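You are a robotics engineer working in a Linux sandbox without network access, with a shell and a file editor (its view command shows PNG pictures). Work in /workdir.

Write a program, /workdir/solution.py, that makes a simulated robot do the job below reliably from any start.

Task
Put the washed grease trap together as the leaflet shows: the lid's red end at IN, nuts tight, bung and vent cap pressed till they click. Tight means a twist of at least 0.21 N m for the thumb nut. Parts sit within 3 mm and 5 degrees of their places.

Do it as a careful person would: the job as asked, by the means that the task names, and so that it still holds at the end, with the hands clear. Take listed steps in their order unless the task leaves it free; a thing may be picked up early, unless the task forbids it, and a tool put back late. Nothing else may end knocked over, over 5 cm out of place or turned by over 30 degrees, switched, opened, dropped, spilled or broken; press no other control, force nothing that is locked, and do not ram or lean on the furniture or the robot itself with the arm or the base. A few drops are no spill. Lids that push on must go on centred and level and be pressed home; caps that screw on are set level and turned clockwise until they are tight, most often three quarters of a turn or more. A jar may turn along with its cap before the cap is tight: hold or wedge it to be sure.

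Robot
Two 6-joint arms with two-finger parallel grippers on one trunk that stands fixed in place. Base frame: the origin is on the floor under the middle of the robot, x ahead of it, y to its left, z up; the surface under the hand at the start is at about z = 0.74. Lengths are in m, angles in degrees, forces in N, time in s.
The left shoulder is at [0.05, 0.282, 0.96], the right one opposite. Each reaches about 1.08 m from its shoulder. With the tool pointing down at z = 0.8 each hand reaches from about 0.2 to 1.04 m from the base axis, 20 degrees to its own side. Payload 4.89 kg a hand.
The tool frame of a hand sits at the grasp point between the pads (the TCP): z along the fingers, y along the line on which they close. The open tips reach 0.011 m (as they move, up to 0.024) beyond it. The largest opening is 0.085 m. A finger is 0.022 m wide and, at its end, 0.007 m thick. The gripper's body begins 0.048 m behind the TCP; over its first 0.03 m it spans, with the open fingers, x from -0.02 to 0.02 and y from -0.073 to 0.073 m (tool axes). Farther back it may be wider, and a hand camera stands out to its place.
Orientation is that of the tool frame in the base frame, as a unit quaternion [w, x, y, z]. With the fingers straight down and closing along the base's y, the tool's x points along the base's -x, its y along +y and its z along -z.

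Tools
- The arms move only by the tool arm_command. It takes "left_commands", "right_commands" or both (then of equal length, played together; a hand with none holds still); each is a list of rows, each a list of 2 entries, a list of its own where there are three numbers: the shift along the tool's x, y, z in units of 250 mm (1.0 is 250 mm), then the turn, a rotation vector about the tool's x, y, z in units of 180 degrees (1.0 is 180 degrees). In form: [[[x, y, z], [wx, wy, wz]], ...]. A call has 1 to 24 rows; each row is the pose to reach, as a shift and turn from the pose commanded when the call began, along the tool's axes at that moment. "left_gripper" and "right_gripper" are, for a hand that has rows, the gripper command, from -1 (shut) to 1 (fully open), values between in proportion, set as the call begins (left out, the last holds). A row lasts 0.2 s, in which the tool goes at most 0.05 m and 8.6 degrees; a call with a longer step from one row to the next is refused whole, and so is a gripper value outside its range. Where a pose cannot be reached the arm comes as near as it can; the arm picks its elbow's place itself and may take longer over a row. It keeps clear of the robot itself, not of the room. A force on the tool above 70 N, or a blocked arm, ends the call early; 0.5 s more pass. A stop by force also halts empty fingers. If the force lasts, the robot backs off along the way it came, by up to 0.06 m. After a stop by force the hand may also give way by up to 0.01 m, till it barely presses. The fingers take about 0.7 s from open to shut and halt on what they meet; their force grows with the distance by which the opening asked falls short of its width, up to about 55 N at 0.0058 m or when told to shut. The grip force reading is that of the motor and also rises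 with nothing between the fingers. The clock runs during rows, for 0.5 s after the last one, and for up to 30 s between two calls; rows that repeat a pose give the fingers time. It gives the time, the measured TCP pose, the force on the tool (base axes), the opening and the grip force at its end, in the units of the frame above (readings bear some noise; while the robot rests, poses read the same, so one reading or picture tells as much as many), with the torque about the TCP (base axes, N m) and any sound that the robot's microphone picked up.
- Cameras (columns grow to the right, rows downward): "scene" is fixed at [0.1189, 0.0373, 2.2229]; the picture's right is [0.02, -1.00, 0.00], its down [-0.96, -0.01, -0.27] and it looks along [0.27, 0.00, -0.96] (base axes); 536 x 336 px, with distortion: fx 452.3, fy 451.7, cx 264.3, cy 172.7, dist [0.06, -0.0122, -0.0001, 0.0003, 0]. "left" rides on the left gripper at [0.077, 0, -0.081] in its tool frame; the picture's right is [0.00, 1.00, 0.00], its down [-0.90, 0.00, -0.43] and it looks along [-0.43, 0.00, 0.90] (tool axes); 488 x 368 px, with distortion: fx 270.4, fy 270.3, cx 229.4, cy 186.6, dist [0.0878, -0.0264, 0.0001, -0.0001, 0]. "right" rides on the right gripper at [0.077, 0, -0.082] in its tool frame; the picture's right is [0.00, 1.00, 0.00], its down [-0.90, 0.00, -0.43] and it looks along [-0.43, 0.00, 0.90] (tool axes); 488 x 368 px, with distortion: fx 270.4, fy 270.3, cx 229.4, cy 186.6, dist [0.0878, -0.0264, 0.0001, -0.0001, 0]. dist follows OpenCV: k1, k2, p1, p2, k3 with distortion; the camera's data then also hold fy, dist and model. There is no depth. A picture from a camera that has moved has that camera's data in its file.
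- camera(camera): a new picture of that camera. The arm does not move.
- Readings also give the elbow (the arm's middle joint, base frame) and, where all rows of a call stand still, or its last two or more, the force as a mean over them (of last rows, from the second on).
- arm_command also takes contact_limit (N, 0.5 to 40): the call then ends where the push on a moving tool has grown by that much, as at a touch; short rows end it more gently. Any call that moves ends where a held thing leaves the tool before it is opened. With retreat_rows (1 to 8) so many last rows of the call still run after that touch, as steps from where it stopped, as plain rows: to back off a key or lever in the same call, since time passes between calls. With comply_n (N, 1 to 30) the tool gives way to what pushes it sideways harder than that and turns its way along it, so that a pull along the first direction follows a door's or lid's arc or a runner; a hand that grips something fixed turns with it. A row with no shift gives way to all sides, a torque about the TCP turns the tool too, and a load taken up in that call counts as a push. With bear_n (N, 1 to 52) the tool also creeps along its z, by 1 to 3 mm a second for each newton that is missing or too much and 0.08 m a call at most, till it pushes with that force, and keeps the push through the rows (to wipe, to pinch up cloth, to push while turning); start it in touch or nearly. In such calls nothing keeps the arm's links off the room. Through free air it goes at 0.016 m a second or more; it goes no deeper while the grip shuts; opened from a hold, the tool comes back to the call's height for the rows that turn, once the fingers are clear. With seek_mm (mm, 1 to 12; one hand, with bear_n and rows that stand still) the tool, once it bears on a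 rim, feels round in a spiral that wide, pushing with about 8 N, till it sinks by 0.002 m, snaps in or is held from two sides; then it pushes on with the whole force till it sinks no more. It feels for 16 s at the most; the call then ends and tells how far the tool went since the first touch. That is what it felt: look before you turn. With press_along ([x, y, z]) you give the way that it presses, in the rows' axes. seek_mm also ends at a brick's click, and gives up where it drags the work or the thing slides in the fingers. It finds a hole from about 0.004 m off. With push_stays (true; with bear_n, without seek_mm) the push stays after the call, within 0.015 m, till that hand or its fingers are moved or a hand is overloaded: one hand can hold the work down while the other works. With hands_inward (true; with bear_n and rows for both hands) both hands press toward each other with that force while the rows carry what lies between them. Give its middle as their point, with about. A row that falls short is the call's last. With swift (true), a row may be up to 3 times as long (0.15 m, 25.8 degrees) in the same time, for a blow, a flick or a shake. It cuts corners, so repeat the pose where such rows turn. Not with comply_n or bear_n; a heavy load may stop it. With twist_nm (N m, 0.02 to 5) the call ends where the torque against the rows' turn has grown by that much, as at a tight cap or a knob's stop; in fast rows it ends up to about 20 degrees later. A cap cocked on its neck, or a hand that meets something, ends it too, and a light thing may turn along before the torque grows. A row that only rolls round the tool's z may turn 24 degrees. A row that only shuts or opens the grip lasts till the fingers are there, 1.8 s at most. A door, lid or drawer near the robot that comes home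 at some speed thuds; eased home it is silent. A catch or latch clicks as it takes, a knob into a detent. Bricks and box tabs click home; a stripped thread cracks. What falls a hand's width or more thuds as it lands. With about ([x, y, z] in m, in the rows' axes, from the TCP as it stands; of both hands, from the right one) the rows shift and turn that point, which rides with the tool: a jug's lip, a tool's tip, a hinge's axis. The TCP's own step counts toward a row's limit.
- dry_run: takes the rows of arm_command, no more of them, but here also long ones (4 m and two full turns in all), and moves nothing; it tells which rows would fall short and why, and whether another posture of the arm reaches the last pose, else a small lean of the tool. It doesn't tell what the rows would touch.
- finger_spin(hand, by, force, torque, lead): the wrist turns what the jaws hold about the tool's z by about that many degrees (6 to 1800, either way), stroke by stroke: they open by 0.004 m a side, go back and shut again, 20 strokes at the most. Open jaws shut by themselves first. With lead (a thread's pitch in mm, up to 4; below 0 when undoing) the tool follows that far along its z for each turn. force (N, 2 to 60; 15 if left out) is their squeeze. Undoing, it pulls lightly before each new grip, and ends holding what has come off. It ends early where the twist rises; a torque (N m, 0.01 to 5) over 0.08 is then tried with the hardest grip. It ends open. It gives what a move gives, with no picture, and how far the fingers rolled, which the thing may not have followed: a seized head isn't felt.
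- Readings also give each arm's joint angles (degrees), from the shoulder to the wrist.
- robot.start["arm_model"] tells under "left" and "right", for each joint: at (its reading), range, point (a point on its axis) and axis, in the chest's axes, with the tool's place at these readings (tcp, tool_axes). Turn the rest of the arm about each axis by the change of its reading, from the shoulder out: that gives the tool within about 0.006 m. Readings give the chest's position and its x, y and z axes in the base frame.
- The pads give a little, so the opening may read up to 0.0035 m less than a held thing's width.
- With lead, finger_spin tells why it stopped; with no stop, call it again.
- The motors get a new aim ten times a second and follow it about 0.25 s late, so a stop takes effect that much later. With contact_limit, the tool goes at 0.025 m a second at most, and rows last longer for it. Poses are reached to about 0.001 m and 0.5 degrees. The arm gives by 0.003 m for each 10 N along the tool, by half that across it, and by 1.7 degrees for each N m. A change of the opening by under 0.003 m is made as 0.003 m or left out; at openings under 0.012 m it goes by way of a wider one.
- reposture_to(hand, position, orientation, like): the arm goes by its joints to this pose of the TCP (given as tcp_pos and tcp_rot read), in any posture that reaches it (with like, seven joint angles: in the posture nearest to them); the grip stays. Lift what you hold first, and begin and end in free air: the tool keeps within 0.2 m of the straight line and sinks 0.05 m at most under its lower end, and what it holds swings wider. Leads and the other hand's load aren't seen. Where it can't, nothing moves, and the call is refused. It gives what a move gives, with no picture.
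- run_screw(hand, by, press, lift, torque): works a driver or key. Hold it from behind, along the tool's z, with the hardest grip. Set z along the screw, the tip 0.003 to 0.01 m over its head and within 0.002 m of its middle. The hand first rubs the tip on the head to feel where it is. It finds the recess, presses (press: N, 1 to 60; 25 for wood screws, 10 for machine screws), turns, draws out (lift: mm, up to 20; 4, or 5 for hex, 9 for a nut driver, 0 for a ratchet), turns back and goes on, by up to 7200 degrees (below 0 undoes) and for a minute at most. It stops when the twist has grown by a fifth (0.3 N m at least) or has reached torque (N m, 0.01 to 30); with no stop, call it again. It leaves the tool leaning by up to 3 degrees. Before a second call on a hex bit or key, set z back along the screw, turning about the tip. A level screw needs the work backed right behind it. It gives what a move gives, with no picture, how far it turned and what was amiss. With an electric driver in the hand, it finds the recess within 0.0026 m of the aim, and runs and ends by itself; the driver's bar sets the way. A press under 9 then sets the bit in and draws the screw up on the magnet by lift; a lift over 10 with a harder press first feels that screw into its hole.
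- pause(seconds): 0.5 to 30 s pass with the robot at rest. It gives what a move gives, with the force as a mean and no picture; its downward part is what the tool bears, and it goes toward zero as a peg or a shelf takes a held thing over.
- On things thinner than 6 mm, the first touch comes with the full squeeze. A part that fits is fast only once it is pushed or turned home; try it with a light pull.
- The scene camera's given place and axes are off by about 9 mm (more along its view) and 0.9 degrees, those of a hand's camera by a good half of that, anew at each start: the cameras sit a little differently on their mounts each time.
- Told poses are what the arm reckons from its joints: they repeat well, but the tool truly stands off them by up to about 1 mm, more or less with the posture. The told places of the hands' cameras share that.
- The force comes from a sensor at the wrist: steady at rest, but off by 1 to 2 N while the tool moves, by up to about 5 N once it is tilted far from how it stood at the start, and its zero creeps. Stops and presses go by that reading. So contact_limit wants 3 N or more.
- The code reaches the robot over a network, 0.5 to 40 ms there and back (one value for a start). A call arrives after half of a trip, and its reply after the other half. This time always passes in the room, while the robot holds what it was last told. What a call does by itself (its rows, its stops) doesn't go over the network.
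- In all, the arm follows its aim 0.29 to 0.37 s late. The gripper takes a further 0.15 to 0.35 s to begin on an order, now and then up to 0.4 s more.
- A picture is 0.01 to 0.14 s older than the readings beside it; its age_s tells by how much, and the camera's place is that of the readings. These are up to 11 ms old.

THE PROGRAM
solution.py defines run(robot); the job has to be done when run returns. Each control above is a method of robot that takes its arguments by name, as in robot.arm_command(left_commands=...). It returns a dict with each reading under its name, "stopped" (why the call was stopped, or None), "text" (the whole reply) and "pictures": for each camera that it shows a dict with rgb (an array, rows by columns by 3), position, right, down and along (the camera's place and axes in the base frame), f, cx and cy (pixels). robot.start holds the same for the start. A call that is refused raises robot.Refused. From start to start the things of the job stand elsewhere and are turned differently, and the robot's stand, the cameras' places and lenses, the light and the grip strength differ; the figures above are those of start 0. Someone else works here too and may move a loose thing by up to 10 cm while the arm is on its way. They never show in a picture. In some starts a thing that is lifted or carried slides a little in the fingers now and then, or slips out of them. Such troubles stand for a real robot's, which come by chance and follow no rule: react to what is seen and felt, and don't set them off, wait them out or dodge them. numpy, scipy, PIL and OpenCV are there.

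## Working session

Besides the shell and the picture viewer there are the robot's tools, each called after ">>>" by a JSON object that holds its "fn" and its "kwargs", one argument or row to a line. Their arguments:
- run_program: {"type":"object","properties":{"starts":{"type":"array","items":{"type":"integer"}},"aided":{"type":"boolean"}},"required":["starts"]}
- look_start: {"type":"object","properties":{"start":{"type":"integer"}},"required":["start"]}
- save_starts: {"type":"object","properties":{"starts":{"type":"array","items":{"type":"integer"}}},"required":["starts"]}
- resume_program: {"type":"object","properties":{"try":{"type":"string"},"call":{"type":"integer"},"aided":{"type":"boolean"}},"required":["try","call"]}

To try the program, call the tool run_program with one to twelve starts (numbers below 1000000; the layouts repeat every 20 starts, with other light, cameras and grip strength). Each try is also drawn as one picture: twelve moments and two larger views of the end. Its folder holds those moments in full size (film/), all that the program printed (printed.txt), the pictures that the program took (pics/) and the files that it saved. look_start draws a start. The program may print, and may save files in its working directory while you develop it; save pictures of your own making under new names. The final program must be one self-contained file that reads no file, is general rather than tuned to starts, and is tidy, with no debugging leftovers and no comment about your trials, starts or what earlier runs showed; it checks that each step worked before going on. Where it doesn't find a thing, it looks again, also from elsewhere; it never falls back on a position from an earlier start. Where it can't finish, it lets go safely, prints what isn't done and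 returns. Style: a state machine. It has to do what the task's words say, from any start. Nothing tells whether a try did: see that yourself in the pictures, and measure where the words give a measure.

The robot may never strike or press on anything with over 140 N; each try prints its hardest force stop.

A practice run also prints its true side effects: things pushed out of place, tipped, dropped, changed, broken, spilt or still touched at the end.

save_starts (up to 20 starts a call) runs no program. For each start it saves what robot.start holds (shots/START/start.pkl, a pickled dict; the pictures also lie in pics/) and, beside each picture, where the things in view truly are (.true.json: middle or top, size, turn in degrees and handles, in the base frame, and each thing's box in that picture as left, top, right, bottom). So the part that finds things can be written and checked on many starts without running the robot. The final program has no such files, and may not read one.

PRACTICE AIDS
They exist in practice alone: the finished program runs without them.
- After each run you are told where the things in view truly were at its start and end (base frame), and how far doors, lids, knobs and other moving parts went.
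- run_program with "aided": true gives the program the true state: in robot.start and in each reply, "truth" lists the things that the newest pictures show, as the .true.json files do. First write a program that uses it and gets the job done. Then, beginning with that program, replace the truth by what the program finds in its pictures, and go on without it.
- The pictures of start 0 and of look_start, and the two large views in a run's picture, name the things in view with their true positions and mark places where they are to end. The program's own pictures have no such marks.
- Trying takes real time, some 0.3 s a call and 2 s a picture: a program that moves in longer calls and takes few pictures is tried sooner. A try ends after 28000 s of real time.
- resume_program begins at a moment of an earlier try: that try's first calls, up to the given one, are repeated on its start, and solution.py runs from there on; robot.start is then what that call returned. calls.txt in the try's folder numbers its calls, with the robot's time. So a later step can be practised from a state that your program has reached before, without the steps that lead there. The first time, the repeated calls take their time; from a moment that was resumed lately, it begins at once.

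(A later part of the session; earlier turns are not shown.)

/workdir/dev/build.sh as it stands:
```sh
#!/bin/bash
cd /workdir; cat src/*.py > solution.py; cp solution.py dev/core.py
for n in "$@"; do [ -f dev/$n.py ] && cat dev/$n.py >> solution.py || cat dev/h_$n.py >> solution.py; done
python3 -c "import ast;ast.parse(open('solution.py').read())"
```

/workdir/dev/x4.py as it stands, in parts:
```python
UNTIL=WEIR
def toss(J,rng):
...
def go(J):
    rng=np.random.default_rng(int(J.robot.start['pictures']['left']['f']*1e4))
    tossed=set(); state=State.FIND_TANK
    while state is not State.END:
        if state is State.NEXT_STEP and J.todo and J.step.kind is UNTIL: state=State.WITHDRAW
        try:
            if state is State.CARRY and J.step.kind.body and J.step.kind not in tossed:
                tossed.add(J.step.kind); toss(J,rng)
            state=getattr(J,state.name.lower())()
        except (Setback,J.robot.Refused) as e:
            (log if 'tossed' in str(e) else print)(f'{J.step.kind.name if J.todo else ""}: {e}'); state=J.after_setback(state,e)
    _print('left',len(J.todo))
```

>>> {"fn": "run_program", "kwargs": {
  "starts": [0,9],
  "aided": true
}}

```text
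start 0: the program ran to its end; ended at 595 s after 306 calls; force stops 0; side effects: none; picture: runs/029_start0/film.png
truly, at the start (base frame, m): grease trap tank middle [0.61, 0.131, 0.819], turned -80.0 degrees; baffle plate middle [0.695, -0.255, 0.811], turned -80.0 degrees; weir plate middle [0.688, -0.214, 0.811], turned -80.0 degrees; baffle plate middle [0.702, -0.294, 0.811], turned -80.0 degrees; scrap basket middle [0.656, -0.122, 0.787], turned -83.0 degrees; standpipe middle [0.515, -0.189, 0.772], turned 74.0 degrees; pipe hood middle [0.41, -0.14, 0.764], turned -2.0 degrees; grease trap lid middle [0.559, 0.474, 0.764], turned 165.0 degrees; thumb nut middle [0.446, 0.275, 0.748], turned -107.0 degrees; thumb nut middle [0.441, 0.214, 0.748], turned 73.0 degrees; thumb nut middle [0.371, 0.23, 0.748], turned 106.0 degrees; thumb nut middle [0.409, 0.096, 0.748], turned 72.0 degrees; inspection bung middle [0.424, -0.009, 0.75], turned 79.0 degrees; vent cap middle [0.407, -0.076, 0.752], turned -14.0 degrees; grease trap leaflet middle [0.934, 0.221, 0.873], turned -90.0 degrees; baffle holder middle [0.695, -0.253, 0.758], turned -80.0 degrees
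truly, at the end (base frame, m): grease trap tank middle [0.61, 0.131, 0.819], turned -80.0 degrees; baffle plate middle [0.695, -0.255, 0.811], turned -80.0 degrees; weir plate middle [0.688, -0.214, 0.811], turned -80.0 degrees; baffle plate middle [0.702, -0.294, 0.811], turned -80.0 degrees; scrap basket middle [0.656, -0.122, 0.787], turned -83.0 degrees; standpipe middle [0.588, -0.066, 0.759], turned 119.0 degrees; pipe hood middle [0.41, -0.14, 0.764], turned -2.0 degrees; grease trap lid middle [0.559, 0.474, 0.764], turned 165.0 degrees; thumb nut middle [0.446, 0.275, 0.748], turned -107.0 degrees; thumb nut middle [0.441, 0.214, 0.748], turned 73.0 degrees; thumb nut middle [0.371, 0.23, 0.748], turned 106.0 degrees; thumb nut middle [0.409, 0.096, 0.748], turned 72.0 degrees; inspection bung middle [0.424, -0.009, 0.75], turned 79.0 degrees; vent cap middle [0.407, -0.076, 0.752], turned -14.0 degrees
[154] standpipe: neither hand can stand the standpipe up in the open
[226] standpipe: neither hand can stand the standpipe up in the open
[303] standpipe: neither hand can stand the standpipe up in the open
[378] standpipe: neither hand can stand the standpipe up in the open
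[450] standpipe: neither hand can stand the standpipe up in the open
[508] standpipe: neither hand can stand the standpipe up in the open
[587] standpipe: neither hand can stand the standpipe up in the open
left 13

start 9: the program ran to its end; ended at 790 s after 367 calls; force stops 0; side effects: none; picture: runs/029_start9/film.png
truly, at the start (base frame, m): grease trap tank middle [0.741, 0.149, 0.819], turned 179.0 degrees; baffle plate middle [0.829, -0.26, 0.811], turned -105.0 degrees; weir plate middle [0.84, -0.22, 0.811], turned -105.0 degrees; baffle plate middle [0.819, -0.299, 0.811], turned -105.0 degrees; scrap basket middle [0.794, -0.068, 0.787], turned 1.0 degrees; standpipe middle [0.478, -0.094, 0.772], turned 59.0 degrees; pipe hood middle [0.622, -0.111, 0.764], turned 166.0 degrees; grease trap lid middle [0.662, 0.449, 0.764], turned 73.0 degrees; thumb nut middle [0.467, 0.27, 0.748], turned -98.0 degrees; thumb nut middle [0.497, 0.216, 0.748], turned -28.0 degrees; thumb nut middle [0.521, 0.164, 0.748], turned 90.0 degrees; thumb nut middle [0.517, 0.096, 0.748], turned -67.0 degrees; inspection bung middle [0.51, 0.01, 0.75], turned 89.0 degrees; vent cap middle [0.705, -0.036, 0.752], turned 56.0 degrees; knurled nut middle [0.545, -0.38, 0.749], turned 90.0 degrees; bearing ring middle [0.625, -0.38, 0.744], turned -90.0 degrees
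truly, at the end (base frame, m): grease trap tank middle [0.741, 0.149, 0.819], turned 179.0 degrees; baffle plate middle [0.829, -0.26, 0.811], turned -105.0 degrees; weir plate middle [0.84, -0.22, 0.811], turned -105.0 degrees; baffle plate middle [0.819, -0.299, 0.811], turned -105.0 degrees; scrap basket middle [0.794, -0.068, 0.787], turned 1.0 degrees; standpipe middle [0.646, 0.15, 0.806], turned -51.0 degrees; pipe hood middle [0.646, 0.15, 0.822], turned -60.0 degrees; grease trap lid middle [0.662, 0.449, 0.764], turned 73.0 degrees; thumb nut middle [0.467, 0.27, 0.748], turned -98.0 degrees; thumb nut middle [0.497, 0.216, 0.748], turned -28.0 degrees; thumb nut middle [0.521, 0.164, 0.748], turned 90.0 degrees; thumb nut middle [0.517, 0.096, 0.748], turned -67.0 degrees; inspection bung middle [0.51, 0.01, 0.75], turned 89.0 degrees; vent cap middle [0.705, -0.036, 0.752], turned 56.0 degrees
left 11
```

```bash
cd /workdir; grep -v ' fit ' runs/029_start0/log.txt | cut -c1-220 | head -50; echo; grep -v ' fit ' runs/029_start9/log.txt | cut -c1-200 | head -90
```

```text
[0] find_tank 
[17]    mount [-2.5 -2.5 -0.7 -0.5 -0.4  0.3] [610.3 131.3 740. ] -80.6
[33]    mount [ 4.8 -0.6  2.1  0.6  0.4  0.1] [611.3 130.  740. ] -80.4
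[49]    stock [('lid', 560, 474), ('baske', 657, -123), ('rack', 697, -256), ('bung', 425, -9), ('hood', 409, -140), ('stand', 517, -189), ('thumb', 447, 276), ('thumb', 441, 214), ('thumb', 372, 230), ('thumb', 409, 96)
[49] next_step 
[49] approach standpipe on the outlet stub
[49]    plan right yaw 15 pitch 0.0 cost 6
[60] grip 
[80] TOSS standpipe [ 511.7 -105.5  842.5] [48.9 35.   0. ]
[80] standpipe: tossed
[80] recover 
[82] survey 
[109]    stock [('lid', 561, 473), ('baske', 657, -123), ('rack', 696, -256), ('bung', 425, -10), ('hood', 409, -139), ('thumb', 446, 276), ('thumb', 409, 96), ('thumb', 441, 214), ('vent ', 405, -76), ('baffl', 703, -29
[109]    leads [[589, -59, 740], [526, -374, 740], [445, -380, 740], [526, -443, 740]]
[109] examine 
[154]    lies standpipe 90.0 0.83/3 at [588.4 -66.3 740. ] yaw 29 views 3 err [ 0.4 -0.3] true tilt 90 z 0.759
[154] stand_up 
[154] ## standpipe: neither hand can stand the standpipe up in the open
[154] recover 
[159] survey 
[184]    stock [('lid', 560, 475), ('baske', 655, -121), ('rack', 697, -256), ('bung', 425, -10), ('hood', 411, -140), ('thumb', 372, 230), ('thumb', 441, 214), ('thumb', 447, 277), ('thumb', 409, 96), ('vent ', 408, -76
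[184]    leads [[583, -62, 740], [526, -377, 740], [445, -380, 740], [526, -446, 740]]
[184] examine 
[213]    dry run refuses right right hand would fall short: row 5, 6 (row 5: joint 6 at its end (1 is at the shoulder); short by 0.017 m and 104.0 degrees; another posture of the arm reaches the last pose)
[226]    lies standpipe 90.0 0.80/3 at [588.6 -66.9 740. ] yaw 29 views 3 err [ 0.6 -0.9] true tilt 90 z 0.759
[226] stand_up 
[226] ## standpipe: neither hand can stand the standpipe up in the open
[226] recover 
[230] survey 
[258]    stock [('lid', 560, 475), ('baske', 657, -122), ('rack', 696, -256), ('bung', 426, -10), ('hood', 409, -139), ('thumb', 441, 214), ('thumb', 447, 276), ('thumb', 372, 231), ('thumb', 409, 96), ('vent ', 406, -75
[258]    leads [[589, -56, 740], [778, -293, 740], [526, -374, 740], [445, -380, 740]]
[258] examine 
[271]    dry run refuses right right hand would fall short: row 5, 6 (row 5: joint 6 at its end (1 is at the shoulder); short by 0.01 m and 71.0 degrees; another posture of the arm reaches the last pose)
[303]    lies standpipe 90.0 0.81/3 at [588.5 -66.6 740. ] yaw 30 views 3 err [ 0.5 -0.6] true tilt 90 z 0.759
[303] stand_up 
[303] ## standpipe: neither hand can stand the standpipe up in the open
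[303] recover 
[308] survey 
[333]    stock [('lid', 560, 474), ('baske', 658, -122), ('rack', 696, -256), ('bung', 425, -10), ('hood', 409, -140), ('thumb', 372, 230), ('thumb', 447, 276), ('thumb', 441, 214), ('thumb', 409, 96), ('vent ', 408, -77
[333]    leads [[586, -59, 740], [526, -377, 740], [445, -380, 740], [613, -446, 740]]
[333] examine 
[378]    lies standpipe 90.0 0.83/3 at [588.4 -66.4 740. ] yaw 29 views 3 err [ 0.4 -0.4] true tilt 90 z 0.759
[378] stand_up 
[378] ## standpipe: neither hand can stand the standpipe up in the open
[378] recover 
[382] survey 
[408]    stock [('lid', 561, 474), ('baske', 657, -123), ('rack', 697, -256), ('bung', 425, -9), ('hood', 409, -140), ('thumb', 447, 276), ('thumb', 409, 96), ('thumb', 441, 213), ('vent ', 409, -76), ('baffl', 703, -297
[408]    leads [[583, -62, 740], [526, -374, 740], [781, -320, 740], [445, -377, 740]]
[408] examine 
[436]    dry run refuses right right hand would fall short: row 5, 6 (row 5: joint 6 at its end (1 is at the shoulder); short by 0.017 m and 104.0 degrees; another posture of the arm reaches the last pose)

[0] find_tank 
[16]    mount [ 2.3 -0.8  2.8  0.4 -0.2 -0.4] [740.5 149.1 740. ] 179.2
[33]    mount [ 3.4  0.  -7.   0.3  0.2  0.6] [740.7 150.5 740. ] 179.1
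[49]    stock [('lid', 662, 451), ('baske', 794, -67), ('rack', 829, -259), ('bung', 511, 11), ('hood', 622, -109), ('stand', 479, -92), ('thumb', 466, 271), ('thumb', 496, 217), ('thumb', 516, 98), (
[49] next_step 
[49] approach standpipe on the outlet stub
[49]    plan right yaw 30 pitch 0.0 cost 4
[61] grip 
[84] TOSS standpipe [591.3 -43.1 808.3] [136.2  45.    0. ]
[84] standpipe: tossed
[84] recover 
[86] survey 
[117]    stock [('lid', 662, 451), ('baske', 794, -67), ('rack', 829, -259), ('bung', 511, 12), ('hood', 622, -110), ('thumb', 516, 96), ('thumb', 467, 270), ('thumb', 521, 164), ('vent ', 705, -34), 
[117]    leads [[598, -38, 740], [544, -377, 740], [625, -371, 740], [547, -449, 740]]
[117] examine 
[160]    lies standpipe 90.0 0.78/3 at [596.6 -47.7 740. ] yaw -43 views 3 err [-0.4  1.3] true tilt 90 z 0.76
[160] stand_up 
[168]    shift left [-42.7 -10.    0. ] [-30. -10.  -0.] [ 526. -143.  740.] 90.0 0.039
[208]    feel True [210.1 296.   27.3] F=[-0.8 -1.8  0.2] T=[ 27.2 -12.6   7. ] aim 22.8
[211] examine 
[257]    lies standpipe 90.0 0.90/3 at [ 527.2 -141.3  740. ] yaw -30 views 3 err [-0.8  1.7] true tilt 90 z 0.76
[257] stand_up 
[257]    shift right [149.8  30.    0. ] [-60. -60.   0.] [ 553. -233.  740.] 0.0 0.039
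[308]    feel True [179.7 392.3  34.4] F=[ 1.7 -0.5 -0.4] T=[-15.1  10.8 -16. ] aim 31.5
[311] examine 
[353]    lies standpipe 0.0 0.92/3 at [ 552.3 -231.7  740. ] yaw 7 views 3 err [0.3 1.3] true tilt 0 z 0.772
[353] examine 
[353] approach standpipe on the outlet stub
[353]    plan right yaw 7 pitch 0.0 cost 4
[364] grip 
[370] carry 
[378] insert 
[394]    feel False [ 94.9   0.5 109.6] F=[-1.1 -0.2  1.8] T=[-1.9 -9.   0. ] aim 108.4
[395]    feel True [ 94.4   0.3 102.4] F=[-1.3 -1.2 -8.2] T=[2.9 7.  2. ] aim 80.6
[407]    press 20.0 [94.6  0.7 92.6] F=[ 2.1  1.2 20.1] T=[21.  -2.7 -6. ] 
[411] check 
[418]    feel True [ 95.3   0.7 121.6] F=[-0.3 -0.7  1.5] T=[ 9.1 -3.9  0. ] aim 115.8
[433]    press 50.0 [ 95.7   0.8 121.2] F=[ 1.2  0.4 50. ] T=[ 17.4 -25.8   0. ] 
[434]    STOP stopped in row 3 (right hand): the held thing left the tool; the commanded pose is now the measured one 
[435] ## done: standpipe on the outlet stub
[435] next_step 
[435] approach hood on the standpipe
[435]    plan right yaw 15 pitch 0.0 cost 4
[447] grip 
[469] TOSS hood [ 608.5 -129.4  803.8] [12.1 45.  -0. ]
[469] hood: tossed
[469] recover 
[472] survey 
[502]    stock [('lid', 661, 449), ('baske', 793, -68), ('rack', 829, -259), ('bung', 512, 11), ('hood', 538, -139), ('thumb', 496, 216), ('thumb', 520, 164), ('thumb', 516, 96), ('thumb', 466, 270), 
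[502]    leads [[538, -139, 740], [625, -374, 740], [547, -377, 740], [763, -401, 740]]
[502] examine 
[542]    lies hood 180.0 0.92/3 at [ 537.3 -140.   740. ] yaw 29 views 3 err [-0.7  1. ] true tilt 180 z 0.764
[542] stand_up 
[542]    shift right [  9.1 -50.    0. ] [90. 40.  0.] [ 661. -146.  740.] 90.0 0.05
[588]    feel True [ 74.7 301.   28.9] F=[0.5 0.  0. ] T=[ 0.8 14.  -7. ] aim 24.9
[591] examine 
[636]    lies hood 90.0 0.94/3 at [ 662.3 -144.2  740. ] yaw 91 views 3 err [0.3 1.8] true tilt 90 z 0.765
[636] stand_up 
[636]    shift right [-88.6  30.    0. ] [-30. -60.   0.] [ 574. -275.  740.] 0.0 0.05
[679]    feel True [155.8 429.6  26.6] F=[ 2.3 -0.5  0.4] T=[-7.2 13.9 -5. ] aim 21.5
[682] examine 
[722]    lies hood 0.0 0.85/3 at [ 574.8 -274.6  740. ] yaw 18 views 3 err [-0.2  1.4] true tilt 0 z 0.764
[722] examine 
[722] approach hood on the standpipe
[722]    plan right yaw 363 pitch 0.0 cost 4
[734] grip 
[743] carry 
[752] insert 
[764]    feel False [ 95.2   0.1 122.7] F=[ 0.  -0.2  0.1] T=[2. 0. 0.] aim 122.8
[766]    feel True [94.7  1.1 98.7] F=[-0.   0.5  1.5] T=[-5.9 -4.1  1. ] aim 86.8
[768] check 
[780]    feel True [ 95.3  -0.9 129.9] F=[-0.4 -0.1  1.2] T=[ 5.1 -8.9  1. ] aim 124.2
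[784]    press 4.0 [ 95.4  -0.9 129.8] F=[-0.4  0.1  4.9] T=[  5.2 -15.9   2. ] 
[785] ## done: hood on the standpipe
[785] withdraw 
```

View /workdir/runs/029_start0/film.png

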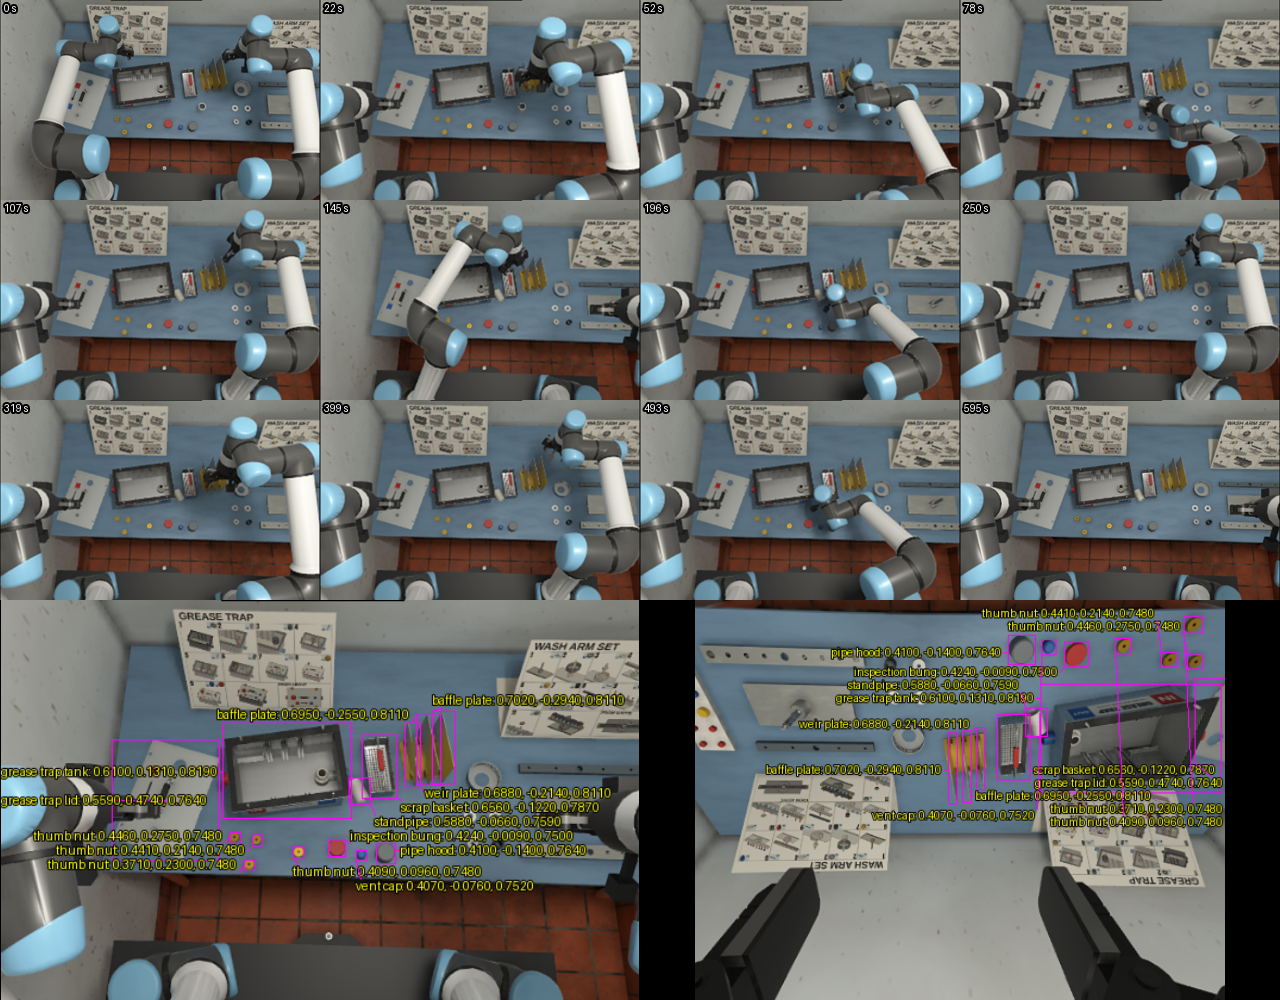

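```bash
cd /workdir
sed -i 's/^UNTIL=WEIR/UNTIL=None/; s/tossed=set();/tossed={k for k in (PIPE,HOOD) if rng.random()<.6};/' dev/x4.py; dev/build.sh log res x4
```

```text
(no output)
```

>>> {"fn": "run_program", "kwargs": {
  "starts": [1,2,3,4,5,6,7,8,10,11,13,17],
  "aided": true
}}

```text
start 1: the program ran to its end; ended at 2598 s after 1215 calls; force stops 0; side effects: none; picture: runs/030_start1/film.png
truly, at the start (base frame, m): grease trap tank middle [0.57, 0.189, 0.819], turned -83.0 degrees; baffle plate middle [0.596, -0.213, 0.811], turned -96.0 degrees; weir plate middle [0.6, -0.172, 0.811], turned -96.0 degrees; baffle plate middle [0.592, -0.253, 0.811], turned -96.0 degrees; scrap basket middle [0.617, -0.062, 0.787], turned -103.0 degrees; standpipe middle [0.37, -0.221, 0.772], turned 21.0 degrees; pipe hood middle [0.46, -0.081, 0.764], turned -140.0 degrees; grease trap lid middle [0.485, 0.529, 0.764], turned -5.0 degrees; thumb nut middle [0.383, 0.366, 0.748], turned -16.0 degrees; thumb nut middle [0.395, 0.313, 0.748], turned 1.0 degrees; thumb nut middle [0.414, 0.202, 0.748], turned 89.0 degrees; thumb nut middle [0.322, 0.2, 0.748], turned -57.0 degrees; inspection bung middle [0.39, 0.062, 0.75], turned 80.0 degrees; vent cap middle [0.388, -0.109, 0.752], turned 30.0 degrees; baffle holder middle [0.596, -0.211, 0.758], turned -96.0 degrees; bearing ring middle [0.475, -0.33, 0.744], turned -90.0 degrees
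truly, at the end (base frame, m): grease trap tank middle [0.571, 0.189, 0.819], turned -83.0 degrees; grease trap lid middle [0.571, 0.19, 0.905], turned -83.0 degrees; thumb nut middle [0.463, 0.286, 0.893], turned -71.0 degrees; thumb nut middle [0.649, 0.31, 0.893], turned 27.0 degrees; thumb nut middle [0.492, 0.067, 0.893], turned 44.0 degrees; thumb nut middle [0.678, 0.092, 0.893], turned -88.0 degrees; inspection bung middle [0.559, 0.289, 0.889], turned -1.0 degrees; vent cap middle [0.584, 0.091, 0.898], turned 31.0 degrees
[149] hood: the hood is not where it was
[2043] bung: it does not go in
[2207] bung: it does not go in
left 0

start 2: the program ran to its end; ended at 2686 s after 1109 calls; force stops 0; side effects: none; picture: runs/030_start2/film.png
truly, at the start (base frame, m): grease trap tank middle [0.463, 0.074, 0.819], turned -93.0 degrees; baffle plate middle [0.498, -0.325, 0.811], turned -82.0 degrees; weir plate middle [0.492, -0.284, 0.811], turned -82.0 degrees; baffle plate middle [0.503, -0.365, 0.811], turned -82.0 degrees; scrap basket middle [0.513, -0.173, 0.787], turned -87.0 degrees; standpipe middle [0.285, -0.167, 0.772], turned 175.0 degrees; pipe hood middle [0.293, -0.31, 0.764], turned 164.0 degrees; grease trap lid middle [0.489, 0.389, 0.764], turned 175.0 degrees; thumb nut middle [0.279, 0.169, 0.748], turned 76.0 degrees; thumb nut middle [0.22, 0.208, 0.748], turned 100.0 degrees; thumb nut middle [0.286, 0.106, 0.748], turned 158.0 degrees; thumb nut middle [0.253, 0.029, 0.748], turned 0.0 degrees; inspection bung middle [0.266, -0.03, 0.75], turned 16.0 degrees; vent cap middle [0.229, -0.147, 0.752], turned 173.0 degrees; baffle holder middle [0.497, -0.323, 0.758], turned -82.0 degrees; filter cup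 middle [0.485, -0.47, 0.755], turned -90.0 degrees
truly, at the end (base frame, m): grease trap tank middle [0.462, 0.074, 0.819], turned -93.0 degrees; grease trap lid middle [0.463, 0.073, 0.905], turned -93.0 degrees; thumb nut middle [0.374, 0.189, 0.893], turned 63.0 degrees; thumb nut middle [0.363, -0.031, 0.893], turned 45.0 degrees; thumb nut middle [0.562, 0.179, 0.893], turned 154.0 degrees; thumb nut middle [0.551, -0.041, 0.893], turned 107.0 degrees; inspection bung middle [0.468, 0.173, 0.889], turned 77.0 degrees; vent cap middle [0.457, -0.027, 0.898], turned -93.0 degrees
[1675] thumb nut: the right arm fell short of its aim
left 0

start 3: the program ran to its end; ended at 1831 s after 766 calls; force stops 0; side effects: trap nut2 on the floor; picture: runs/030_start3/film.png
truly, at the start (base frame, m): grease trap tank middle [0.544, 0.196, 0.819], turned -89.0 degrees; baffle plate middle [0.6, -0.21, 0.811], turned -117.0 degrees; weir plate middle [0.619, -0.172, 0.811], turned -117.0 degrees; baffle plate middle [0.582, -0.246, 0.811], turned -117.0 degrees; scrap basket middle [0.573, -0.048, 0.787], turned -88.0 degrees; standpipe middle [0.371, -0.011, 0.772], turned -77.0 degrees; pipe hood middle [0.441, -0.116, 0.764], turned -47.0 degrees; grease trap lid middle [0.512, 0.517, 0.764], turned -5.0 degrees; thumb nut middle [0.359, 0.328, 0.748], turned 101.0 degrees; thumb nut middle [0.393, 0.271, 0.748], turned 173.0 degrees; thumb nut middle [0.339, 0.241, 0.748], turned 101.0 degrees; thumb nut middle [0.387, 0.15, 0.748], turned 103.0 degrees; inspection bung middle [0.357, 0.065, 0.75], turned -4.0 degrees; vent cap middle [0.317, -0.108, 0.752], turned 80.0 degrees; grease trap leaflet middle [0.847, 0.262, 0.873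], turned -84.0 degrees; baffle holder middle [0.601, -0.208, 0.758], turned -117.0 degrees
truly, at the end (base frame, m): grease trap tank middle [0.544, 0.196, 0.819], turned -89.0 degrees; scrap basket middle [0.542, 0.296, 0.827], turned -89.0 degrees; grease trap lid middle [0.544, 0.196, 0.905], turned -89.0 degrees; thumb nut middle [0.64, 0.088, 0.893], turned 61.0 degrees; thumb nut middle [0.636, 0.308, 0.893], turned 162.0 degrees; thumb nut middle [0.448, 0.304, 0.893], turned 132.0 degrees; inspection bung middle [0.357, 0.065, 0.75], turned -4.0 degrees; vent cap middle [0.131, -0.137, 0.059], turned 8.0 degrees
[614] weir: it slipped out of the fingers
[1748] thumb nut: the thumb nut is not in sight
[1760] thumb nut: the thumb nut is not in sight
[1771] thumb nut: the thumb nut is not in sight
[1783] thumb nut: the thumb nut is not in sight
[1793] thumb nut: the thumb nut is not in sight
[1805] thumb nut: the thumb nut is not in sight
[1816] thumb nut: the thumb nut is not in sight
[1828] thumb nut: the thumb nut is not in sight
left 3

start 4: the program ran to its end; ended at 1795 s after 815 calls; force stops 0; side effects: none; picture: runs/030_start4/film.png
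truly, at the start (base frame, m): grease trap tank middle [0.506, 0.245, 0.819], turned -93.0 degrees; baffle plate middle [0.614, -0.163, 0.811], turned -123.0 degrees; weir plate middle [0.637, -0.128, 0.811], turned -123.0 degrees; baffle plate middle [0.593, -0.196, 0.811], turned -123.0 degrees; scrap basket middle [0.6, -0.001, 0.787], turned -77.0 degrees; standpipe middle [0.312, -0.066, 0.772], turned -138.0 degrees; pipe hood middle [0.428, -0.008, 0.764], turned 166.0 degrees; grease trap lid middle [0.439, 0.573, 0.764], turned 4.0 degrees; thumb nut middle [0.316, 0.381, 0.748], turned 101.0 degrees; thumb nut middle [0.324, 0.327, 0.748], turned -115.0 degrees; thumb nut middle [0.305, 0.266, 0.748], turned 88.0 degrees; thumb nut middle [0.338, 0.176, 0.748], turned 179.0 degrees; inspection bung middle [0.322, 0.102, 0.75], turned 152.0 degrees; vent cap middle [0.296, -0.005, 0.752], turned 28.0 degrees; baffle holder middle [0.615, -0.161, 0.758], turned -123.0 degrees; filter cup middle [0.535, -0.32, 0.755], turned -90.0 degrees
truly, at the end (base frame, m): grease trap tank middle [0.506, 0.245, 0.819], turned -93.0 degrees; baffle plate middle [0.509, 0.29, 0.809], turned -93.0 degrees; grease trap lid middle [0.506, 0.245, 0.905], turned -93.0 degrees; thumb nut middle [0.315, 0.381, 0.748], turned 99.0 degrees; thumb nut middle [0.338, 0.389, 0.756], turned -48.0 degrees; thumb nut middle [0.418, 0.36, 0.893], turned 138.0 degrees; thumb nut middle [0.593, 0.13, 0.893], turned 178.0 degrees; inspection bung middle [0.322, 0.102, 0.75], turned 152.0 degrees; vent cap middle [0.296, -0.005, 0.752], turned 28.0 degrees
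[143] hood: the hood is not where it was
[648] thumb nut: the thumb nut is not between the fingers
[1026] thumb nut: the thumb nut is not where it was
[1389] thumb nut: the thumb nut is not in sight
[1447] thumb nut: the thumb nut is not in sight
[1506] thumb nut: the thumb nut is not in sight
[1565] thumb nut: the thumb nut is not in sight
[1618] thumb nut: the thumb nut is not in sight
[1678] thumb nut: the thumb nut is not in sight
[1735] thumb nut: the thumb nut is not in sight
[1790] thumb nut: the thumb nut is not in sight
left 4

start 5: the program ran to its end; ended at 2618 s after 1060 calls; force stops 0; side effects: none; picture: runs/030_start5/film.png
truly, at the start (base frame, m): grease trap tank middle [0.523, 0.133, 0.819], turned -90.0 degrees; baffle plate middle [0.566, -0.252, 0.811], turned -122.0 degrees; weir plate middle [0.588, -0.216, 0.811], turned -122.0 degrees; baffle plate middle [0.544, -0.286, 0.811], turned -122.0 degrees; scrap basket middle [0.446, -0.09, 0.787], turned -92.0 degrees; standpipe middle [0.395, -0.242, 0.772], turned -1.0 degrees; pipe hood middle [0.322, -0.283, 0.764], turned -85.0 degrees; grease trap lid middle [0.534, 0.467, 0.764], turned 3.0 degrees; thumb nut middle [0.305, 0.298, 0.748], turned 167.0 degrees; thumb nut middle [0.354, 0.233, 0.748], turned 120.0 degrees; thumb nut middle [0.37, 0.175, 0.748], turned -120.0 degrees; thumb nut middle [0.377, 0.087, 0.748], turned 120.0 degrees; inspection bung middle [0.341, 0.008, 0.75], turned 93.0 degrees; vent cap middle [0.296, -0.119, 0.752], turned -12.0 degrees; grease trap leaflet middle [0.78, 0.121, 0.873], turned -89.0 degrees; baffle holder middle [0.567, -0.25, 0.758], turned -122.0 degrees
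truly, at the end (base frame, m): grease trap tank middle [0.523, 0.134, 0.819], turned -90.0 degrees; grease trap lid middle [0.522, 0.135, 0.905], turned -90.0 degrees; thumb nut middle [0.616, 0.023, 0.893], turned 164.0 degrees; thumb nut middle [0.429, 0.244, 0.893], turned 136.0 degrees; thumb nut middle [0.617, 0.243, 0.893], turned -81.0 degrees; thumb nut middle [0.428, 0.024, 0.893], turned 166.0 degrees; inspection bung middle [0.522, 0.235, 0.889], turned -125.0 degrees; vent cap middle [0.522, 0.035, 0.898], turned 57.0 degrees
[152] standpipe: it stands -24 mm over its seat
[308] hood: the hood is not where it was
left 0

start 6: the program ran to its end; ended at 2314 s after 924 calls; force stops 0; side effects: none; picture: runs/030_start6/film.png
truly, at the start (base frame, m): grease trap tank middle [0.537, 0.138, 0.819], turned -87.0 degrees; baffle plate middle [0.594, -0.248, 0.811], turned -60.0 degrees; weir plate middle [0.573, -0.211, 0.811], turned -60.0 degrees; baffle plate middle [0.614, -0.282, 0.811], turned -60.0 degrees; scrap basket middle [0.531, -0.097, 0.787], turned -96.0 degrees; standpipe middle [0.394, -0.168, 0.772], turned 88.0 degrees; pipe hood middle [0.424, -0.253, 0.764], turned 105.0 degrees; grease trap lid middle [0.546, 0.475, 0.764], turned -163.0 degrees; thumb nut middle [0.379, 0.29, 0.748], turned 37.0 degrees; thumb nut middle [0.355, 0.231, 0.748], turned -84.0 degrees; thumb nut middle [0.362, 0.155, 0.748], turned -55.0 degrees; thumb nut middle [0.354, 0.089, 0.748], turned -16.0 degrees; inspection bung middle [0.36, 0.013, 0.75], turned 130.0 degrees; vent cap middle [0.381, -0.085, 0.752], turned -144.0 degrees; baffle holder middle [0.593, -0.246, 0.758], turned -60.0 degrees; filter cup middle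 [0.585, -0.42, 0.755], turned -90.0 degrees
truly, at the end (base frame, m): grease trap tank middle [0.536, 0.138, 0.819], turned -87.0 degrees; grease trap lid middle [0.536, 0.137, 0.905], turned -86.0 degrees; thumb nut middle [0.623, 0.253, 0.893], turned 80.0 degrees; thumb nut middle [0.436, 0.242, 0.893], turned -91.0 degrees; thumb nut middle [0.636, 0.034, 0.893], turned -101.0 degrees; thumb nut middle [0.449, 0.022, 0.893], turned 138.0 degrees; inspection bung middle [0.53, 0.237, 0.889], turned 130.0 degrees; vent cap middle [0.543, 0.037, 0.898], turned 175.0 degrees
left 0

start 7: the program ran to its end; ended at 2953 s after 1297 calls; force stops 0; side effects: none; picture: runs/030_start7/film.png
truly, at the start (base frame, m): grease trap tank middle [0.596, 0.164, 0.819], turned 5.0 degrees; baffle plate middle [0.589, -0.213, 0.811], turned -80.0 degrees; weir plate middle [0.582, -0.172, 0.811], turned -80.0 degrees; baffle plate middle [0.596, -0.252, 0.811], turned -80.0 degrees; scrap basket middle [0.664, -0.049, 0.787], turned -100.0 degrees; standpipe middle [0.45, -0.009, 0.772], turned -47.0 degrees; pipe hood middle [0.376, -0.202, 0.764], turned -171.0 degrees; grease trap lid middle [0.517, 0.509, 0.764], turned -172.0 degrees; thumb nut middle [0.464, 0.334, 0.748], turned 109.0 degrees; thumb nut middle [0.374, 0.276, 0.748], turned -27.0 degrees; thumb nut middle [0.342, 0.211, 0.748], turned -78.0 degrees; thumb nut middle [0.323, 0.15, 0.748], turned 141.0 degrees; inspection bung middle [0.349, 0.057, 0.75], turned 94.0 degrees; vent cap middle [0.329, -0.094, 0.752], turned -41.0 degrees; baffle holder middle [0.589, -0.211, 0.758], turned -80.0 degrees; filter cup middle [0.585, -0.37, 0.755], turned -90.0 degrees
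truly, at the end (base frame, m): grease trap tank middle [0.596, 0.162, 0.819], turned 5.0 degrees; grease trap lid middle [0.598, 0.163, 0.905], turned 5.0 degrees; thumb nut middle [0.494, 0.06, 0.893], turned 22.0 degrees; thumb nut middle [0.479, 0.247, 0.893], turned -72.0 degrees; thumb nut middle [0.699, 0.264, 0.893], turned -69.0 degrees; thumb nut middle [0.713, 0.077, 0.893], turned 163.0 degrees; inspection bung middle [0.498, 0.155, 0.889], turned 113.0 degrees; vent cap middle [0.697, 0.171, 0.898], turned -34.0 degrees
[238] standpipe: the standpipe is not in sight
[339] standpipe: it stands -10 mm over its seat
[379] standpipe: it stands -10 mm over its seat
[962] basket: it slipped out of the fingers
[1287] thumb nut: it slipped out of the fingers
[1480] thumb nut: it slipped out of the fingers
[2618] bung: the hand met something on its way
left 0

start 8: the program ran to its end; ended at 2252 s after 1044 calls; force stops 0; side effects: none; picture: runs/030_start8/film.png
truly, at the start (base frame, m): grease trap tank middle [0.473, 0.267, 0.819], turned -93.0 degrees; baffle plate middle [0.549, -0.168, 0.811], turned -111.0 degrees; weir plate middle [0.564, -0.129, 0.811], turned -111.0 degrees; baffle plate middle [0.535, -0.206, 0.811], turned -111.0 degrees; scrap basket middle [0.491, 0.005, 0.787], turned 104.0 degrees; standpipe middle [0.338, -0.206, 0.772], turned 87.0 degrees; pipe hood middle [0.286, -0.107, 0.764], turned -4.0 degrees; grease trap lid middle [0.393, 0.603, 0.764], turned 1.0 degrees; thumb nut middle [0.271, 0.388, 0.748], turned 153.0 degrees; thumb nut middle [0.321, 0.218, 0.748], turned 27.0 degrees; thumb nut middle [0.254, 0.267, 0.748], turned 180.0 degrees; thumb nut middle [0.319, 0.159, 0.748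], turned -178.0 degrees; inspection bung middle [0.286, 0.1, 0.75], turned 82.0 degrees; vent cap middle [0.239, 0.163, 0.752], turned -166.0 degrees; baffle holder middle [0.55, -0.167, 0.758], turned -111.0 degrees; grease trap leaflet middle [0.733, 0.19, 0.873], turned -85.0 degrees
truly, at the end (base frame, m): 
[819] thumb nut: neither hand can stand the thumb nut up in the open
[880] thumb nut: neither hand can stand the thumb nut up in the open
[938] thumb nut: neither hand can stand the thumb nut up in the open
[997] thumb nut: neither hand can stand the thumb nut up in the open
[1054] thumb nut: neither hand can stand the thumb nut up in the open
[1935] thumb nut: neither hand can stand the thumb nut up in the open
[1993] thumb nut: neither hand can stand the thumb nut up in the open
[2050] thumb nut: neither hand can stand the thumb nut up in the open
[2063] thumb nut: the thumb nut is not in sight
[2121] thumb nut: neither hand can stand the thumb nut up in the open
[2180] thumb nut: neither hand can stand the thumb nut up in the open
[2231] thumb nut: neither hand can stand the thumb nut up in the open
[2248] thumb nut: the thumb nut is not in sight
left 3

start 10: the program ran to its end; ended at 2346 s after 914 calls; force stops 0; side effects: trap cowl on the floor; picture: runs/030_start10/film.png
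truly, at the start (base frame, m): grease trap tank middle [0.677, 0.131, 0.819], turned -88.0 degrees; baffle plate middle [0.79, -0.248, 0.811], turned -97.0 degrees; weir plate middle [0.794, -0.207, 0.811], turned -97.0 degrees; baffle plate middle [0.785, -0.288, 0.811], turned -97.0 degrees; scrap basket middle [0.611, -0.133, 0.787], turned -64.0 degrees; standpipe middle [0.54, -0.289, 0.772], turned 38.0 degrees; pipe hood middle [0.459, -0.111, 0.764], turned 108.0 degrees; grease trap lid middle [0.674, 0.451, 0.764], turned -5.0 degrees; thumb nut middle [0.429, 0.332, 0.748], turned -21.0 degrees; thumb nut middle [0.531, 0.256, 0.748], turned 34.0 degrees; thumb nut middle [0.471, 0.276, 0.748], turned 60.0 degrees; thumb nut middle [0.444, 0.2, 0.748], turned -59.0 degrees; inspection bung middle [0.514, 0.179, 0.75], turned -168.0 degrees; vent cap middle [0.47, -0.011, 0.752], turned -128.0 degrees; knurled nut middle [0.495, -0.38, 0.749], turned 90.0 degrees; bearing ring middle [0.575, -0.38, 0.744], turned -90.0 degrees
truly, at the end (base frame, m): grease trap tank middle [0.676, 0.131, 0.819], turned -88.0 degrees; grease trap lid middle [0.676, 0.132, 0.905], turned -88.0 degrees; thumb nut middle [0.766, 0.245, 0.893], turned -42.0 degrees; thumb nut middle [0.587, 0.018, 0.893], turned -15.0 degrees; thumb nut middle [0.774, 0.025, 0.893], turned -155.0 degrees; thumb nut middle [0.578, 0.237, 0.893], turned -72.0 degrees; inspection bung middle [0.672, 0.232, 0.889], turned 69.0 degrees
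[169] hood: the hand met something on its way
[2268] vent cap: the vent cap is not in sight
[2280] vent cap: the vent cap is not in sight
[2291] vent cap: the vent cap is not in sight
[2306] vent cap: the vent cap is not in sight
[2318] vent cap: the vent cap is not in sight
[2331] vent cap: the vent cap is not in sight
[2342] vent cap: the vent cap is not in sight
left 1

start 11: the program ran to its end; ended at 2664 s after 1099 calls; force stops 0; side effects: none; picture: runs/030_start11/film.png
truly, at the start (base frame, m): grease trap tank middle [0.599, 0.085, 0.819], turned 85.0 degrees; baffle plate middle [0.468, -0.323, 0.811], turned -97.0 degrees; weir plate middle [0.473, -0.281, 0.811], turned -97.0 degrees; baffle plate middle [0.463, -0.362, 0.811], turned -97.0 degrees; scrap basket middle [0.64, -0.187, 0.787], turned -90.0 degrees; standpipe middle [0.331, -0.274, 0.772], turned -158.0 degrees; pipe hood middle [0.455, -0.207, 0.764], turned -90.0 degrees; grease trap lid middle [0.498, 0.432, 0.764], turned 3.0 degrees; thumb nut middle [0.33, 0.148, 0.748], turned 161.0 degrees; thumb nut middle [0.404, 0.2, 0.748], turned 163.0 degrees; thumb nut middle [0.413, 0.114, 0.748], turned 151.0 degrees; thumb nut middle [0.379, 0.038, 0.748], turned 175.0 degrees; inspection bung middle [0.43, -0.039, 0.75], turned -166.0 degrees; vent cap middle [0.427, -0.109, 0.752], turned 29.0 degrees; baffle holder middle [0.468, -0.321, 0.758], turned -97.0 degrees; filter cup middle [0.585, -0.47, 0.755], turned -90.0 degrees
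truly, at the end (base frame, m): grease trap tank middle [0.598, 0.084, 0.819], turned 85.0 degrees; grease trap lid middle [0.598, 0.082, 0.905], turned 85.0 degrees; thumb nut middle [0.494, -0.017, 0.893], turned 121.0 degrees; thumb nut middle [0.702, 0.185, 0.893], turned 131.0 degrees; thumb nut middle [0.682, -0.034, 0.893], turned 108.0 degrees; thumb nut middle [0.515, 0.202, 0.893], turned 153.0 degrees; inspection bung middle [0.589, -0.017, 0.889], turned -144.0 degrees; vent cap middle [0.607, 0.182, 0.898], turned 45.0 degrees
[675] lid: the lid is not where it was
[797] thumb nut: it slipped out of the fingers
[2455] vent cap: the hand met something on its way
left 0

start 13: the program ran to its end; ended at 2563 s after 1025 calls; force stops 0; side effects: none; picture: runs/030_start13/film.png
truly, at the start (base frame, m): grease trap tank middle [0.611, 0.234, 0.819], turned -90.0 degrees; baffle plate middle [0.605, -0.153, 0.811], turned -121.0 degrees; weir plate middle [0.627, -0.117, 0.811], turned -121.0 degrees; baffle plate middle [0.584, -0.187, 0.811], turned -121.0 degrees; scrap basket middle [0.596, 0.011, 0.787], turned -90.0 degrees; standpipe middle [0.485, -0.066, 0.772], turned 173.0 degrees; pipe hood middle [0.405, -0.119, 0.764], turned 58.0 degrees; grease trap lid middle [0.549, 0.55, 0.764], turned 11.0 degrees; thumb nut middle [0.472, 0.378, 0.748], turned 78.0 degrees; thumb nut middle [0.417, 0.332, 0.748], turned 70.0 degrees; thumb nut middle [0.398, 0.278, 0.748], turned -40.0 degrees; thumb nut middle [0.404, 0.221, 0.748], turned 30.0 degrees; inspection bung middle [0.46, 0.054, 0.75], turned -80.0 degrees; vent cap middle [0.386, 0.131, 0.752], turned -50.0 degrees; baffle holder middle [0.606, -0.151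, 0.758], turned -121.0 degrees; bearing ring middle [0.525, -0.28, 0.744], turned -90.0 degrees
truly, at the end (base frame, m): grease trap tank middle [0.611, 0.234, 0.819], turned -90.0 degrees; grease trap lid middle [0.611, 0.235, 0.905], turned -90.0 degrees; thumb nut middle [0.517, 0.124, 0.893], turned 96.0 degrees; thumb nut middle [0.705, 0.124, 0.893], turned -14.0 degrees; thumb nut middle [0.705, 0.344, 0.893], turned -61.0 degrees; thumb nut middle [0.517, 0.344, 0.893], turned 76.0 degrees; inspection bung middle [0.612, 0.335, 0.889], turned -5.0 degrees; vent cap middle [0.611, 0.135, 0.898], turned 35.0 degrees
[1012] thumb nut: it slipped out of the fingers
[2268] bung: the hand met something on its way
[2442] vent cap: it slipped out of the fingers
left 0

start 17: the program ran to its end; ended at 3320 s after 1428 calls; force stops 0; side effects: none; picture: runs/030_start17/film.png
truly, at the start (base frame, m): grease trap tank middle [0.659, 0.246, 0.819], turned -94.0 degrees; baffle plate middle [0.752, -0.15, 0.811], turned -69.0 degrees; weir plate middle [0.737, -0.11, 0.811], turned -69.0 degrees; baffle plate middle [0.766, -0.187, 0.811], turned -69.0 degrees; scrap basket middle [0.582, -0.017, 0.787], turned -91.0 degrees; standpipe middle [0.448, -0.043, 0.772], turned -119.0 degrees; pipe hood middle [0.483, -0.179, 0.764], turned 94.0 degrees; grease trap lid middle [0.64, 0.589, 0.764], turned -1.0 degrees; thumb nut middle [0.486, 0.38, 0.748], turned 53.0 degrees; thumb nut middle [0.501, 0.317, 0.748], turned 78.0 degrees; thumb nut middle [0.439, 0.26, 0.748], turned 61.0 degrees; thumb nut middle [0.509, 0.225, 0.748], turned 104.0 degrees; inspection bung middle [0.481, 0.149, 0.75], turned -63.0 degrees;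 vent cap middle [0.487, 0.056, 0.752], turned 146.0 degrees; knurled nut middle [0.495, -0.28, 0.749], turned 90.0 degrees; bearing ring middle [0.575, -0.28, 0.744], turned -90.0 degrees
truly, at the end (base frame, m): grease trap tank middle [0.659, 0.246, 0.819], turned -94.0 degrees; scrap basket middle [0.666, 0.346, 0.827], turned -94.0 degrees; grease trap lid middle [0.66, 0.245, 0.905], turned -94.0 degrees; thumb nut middle [0.558, 0.143, 0.893], turned -107.0 degrees; thumb nut middle [0.573, 0.362, 0.893], turned 74.0 degrees; thumb nut middle [0.746, 0.13, 0.893], turned 34.0 degrees; thumb nut middle [0.76, 0.35, 0.893], turned 89.0 degrees; inspection bung middle [0.56, 0.205, 0.764], turned -94.0 degrees; vent cap middle [0.487, 0.056, 0.752], turned 146.0 degrees
[574] baffle: the baffle is not between the fingers
[2313] bung: the bung is not in sight
[2475] bung: the bung is not in sight
[2662] bung: the bung is not in sight
[2850] bung: the bung is not in sight
[2982] bung: the bung is not in sight
[3151] bung: the bung is not in sight
[3316] bung: the bung is not in sight
left 2
```

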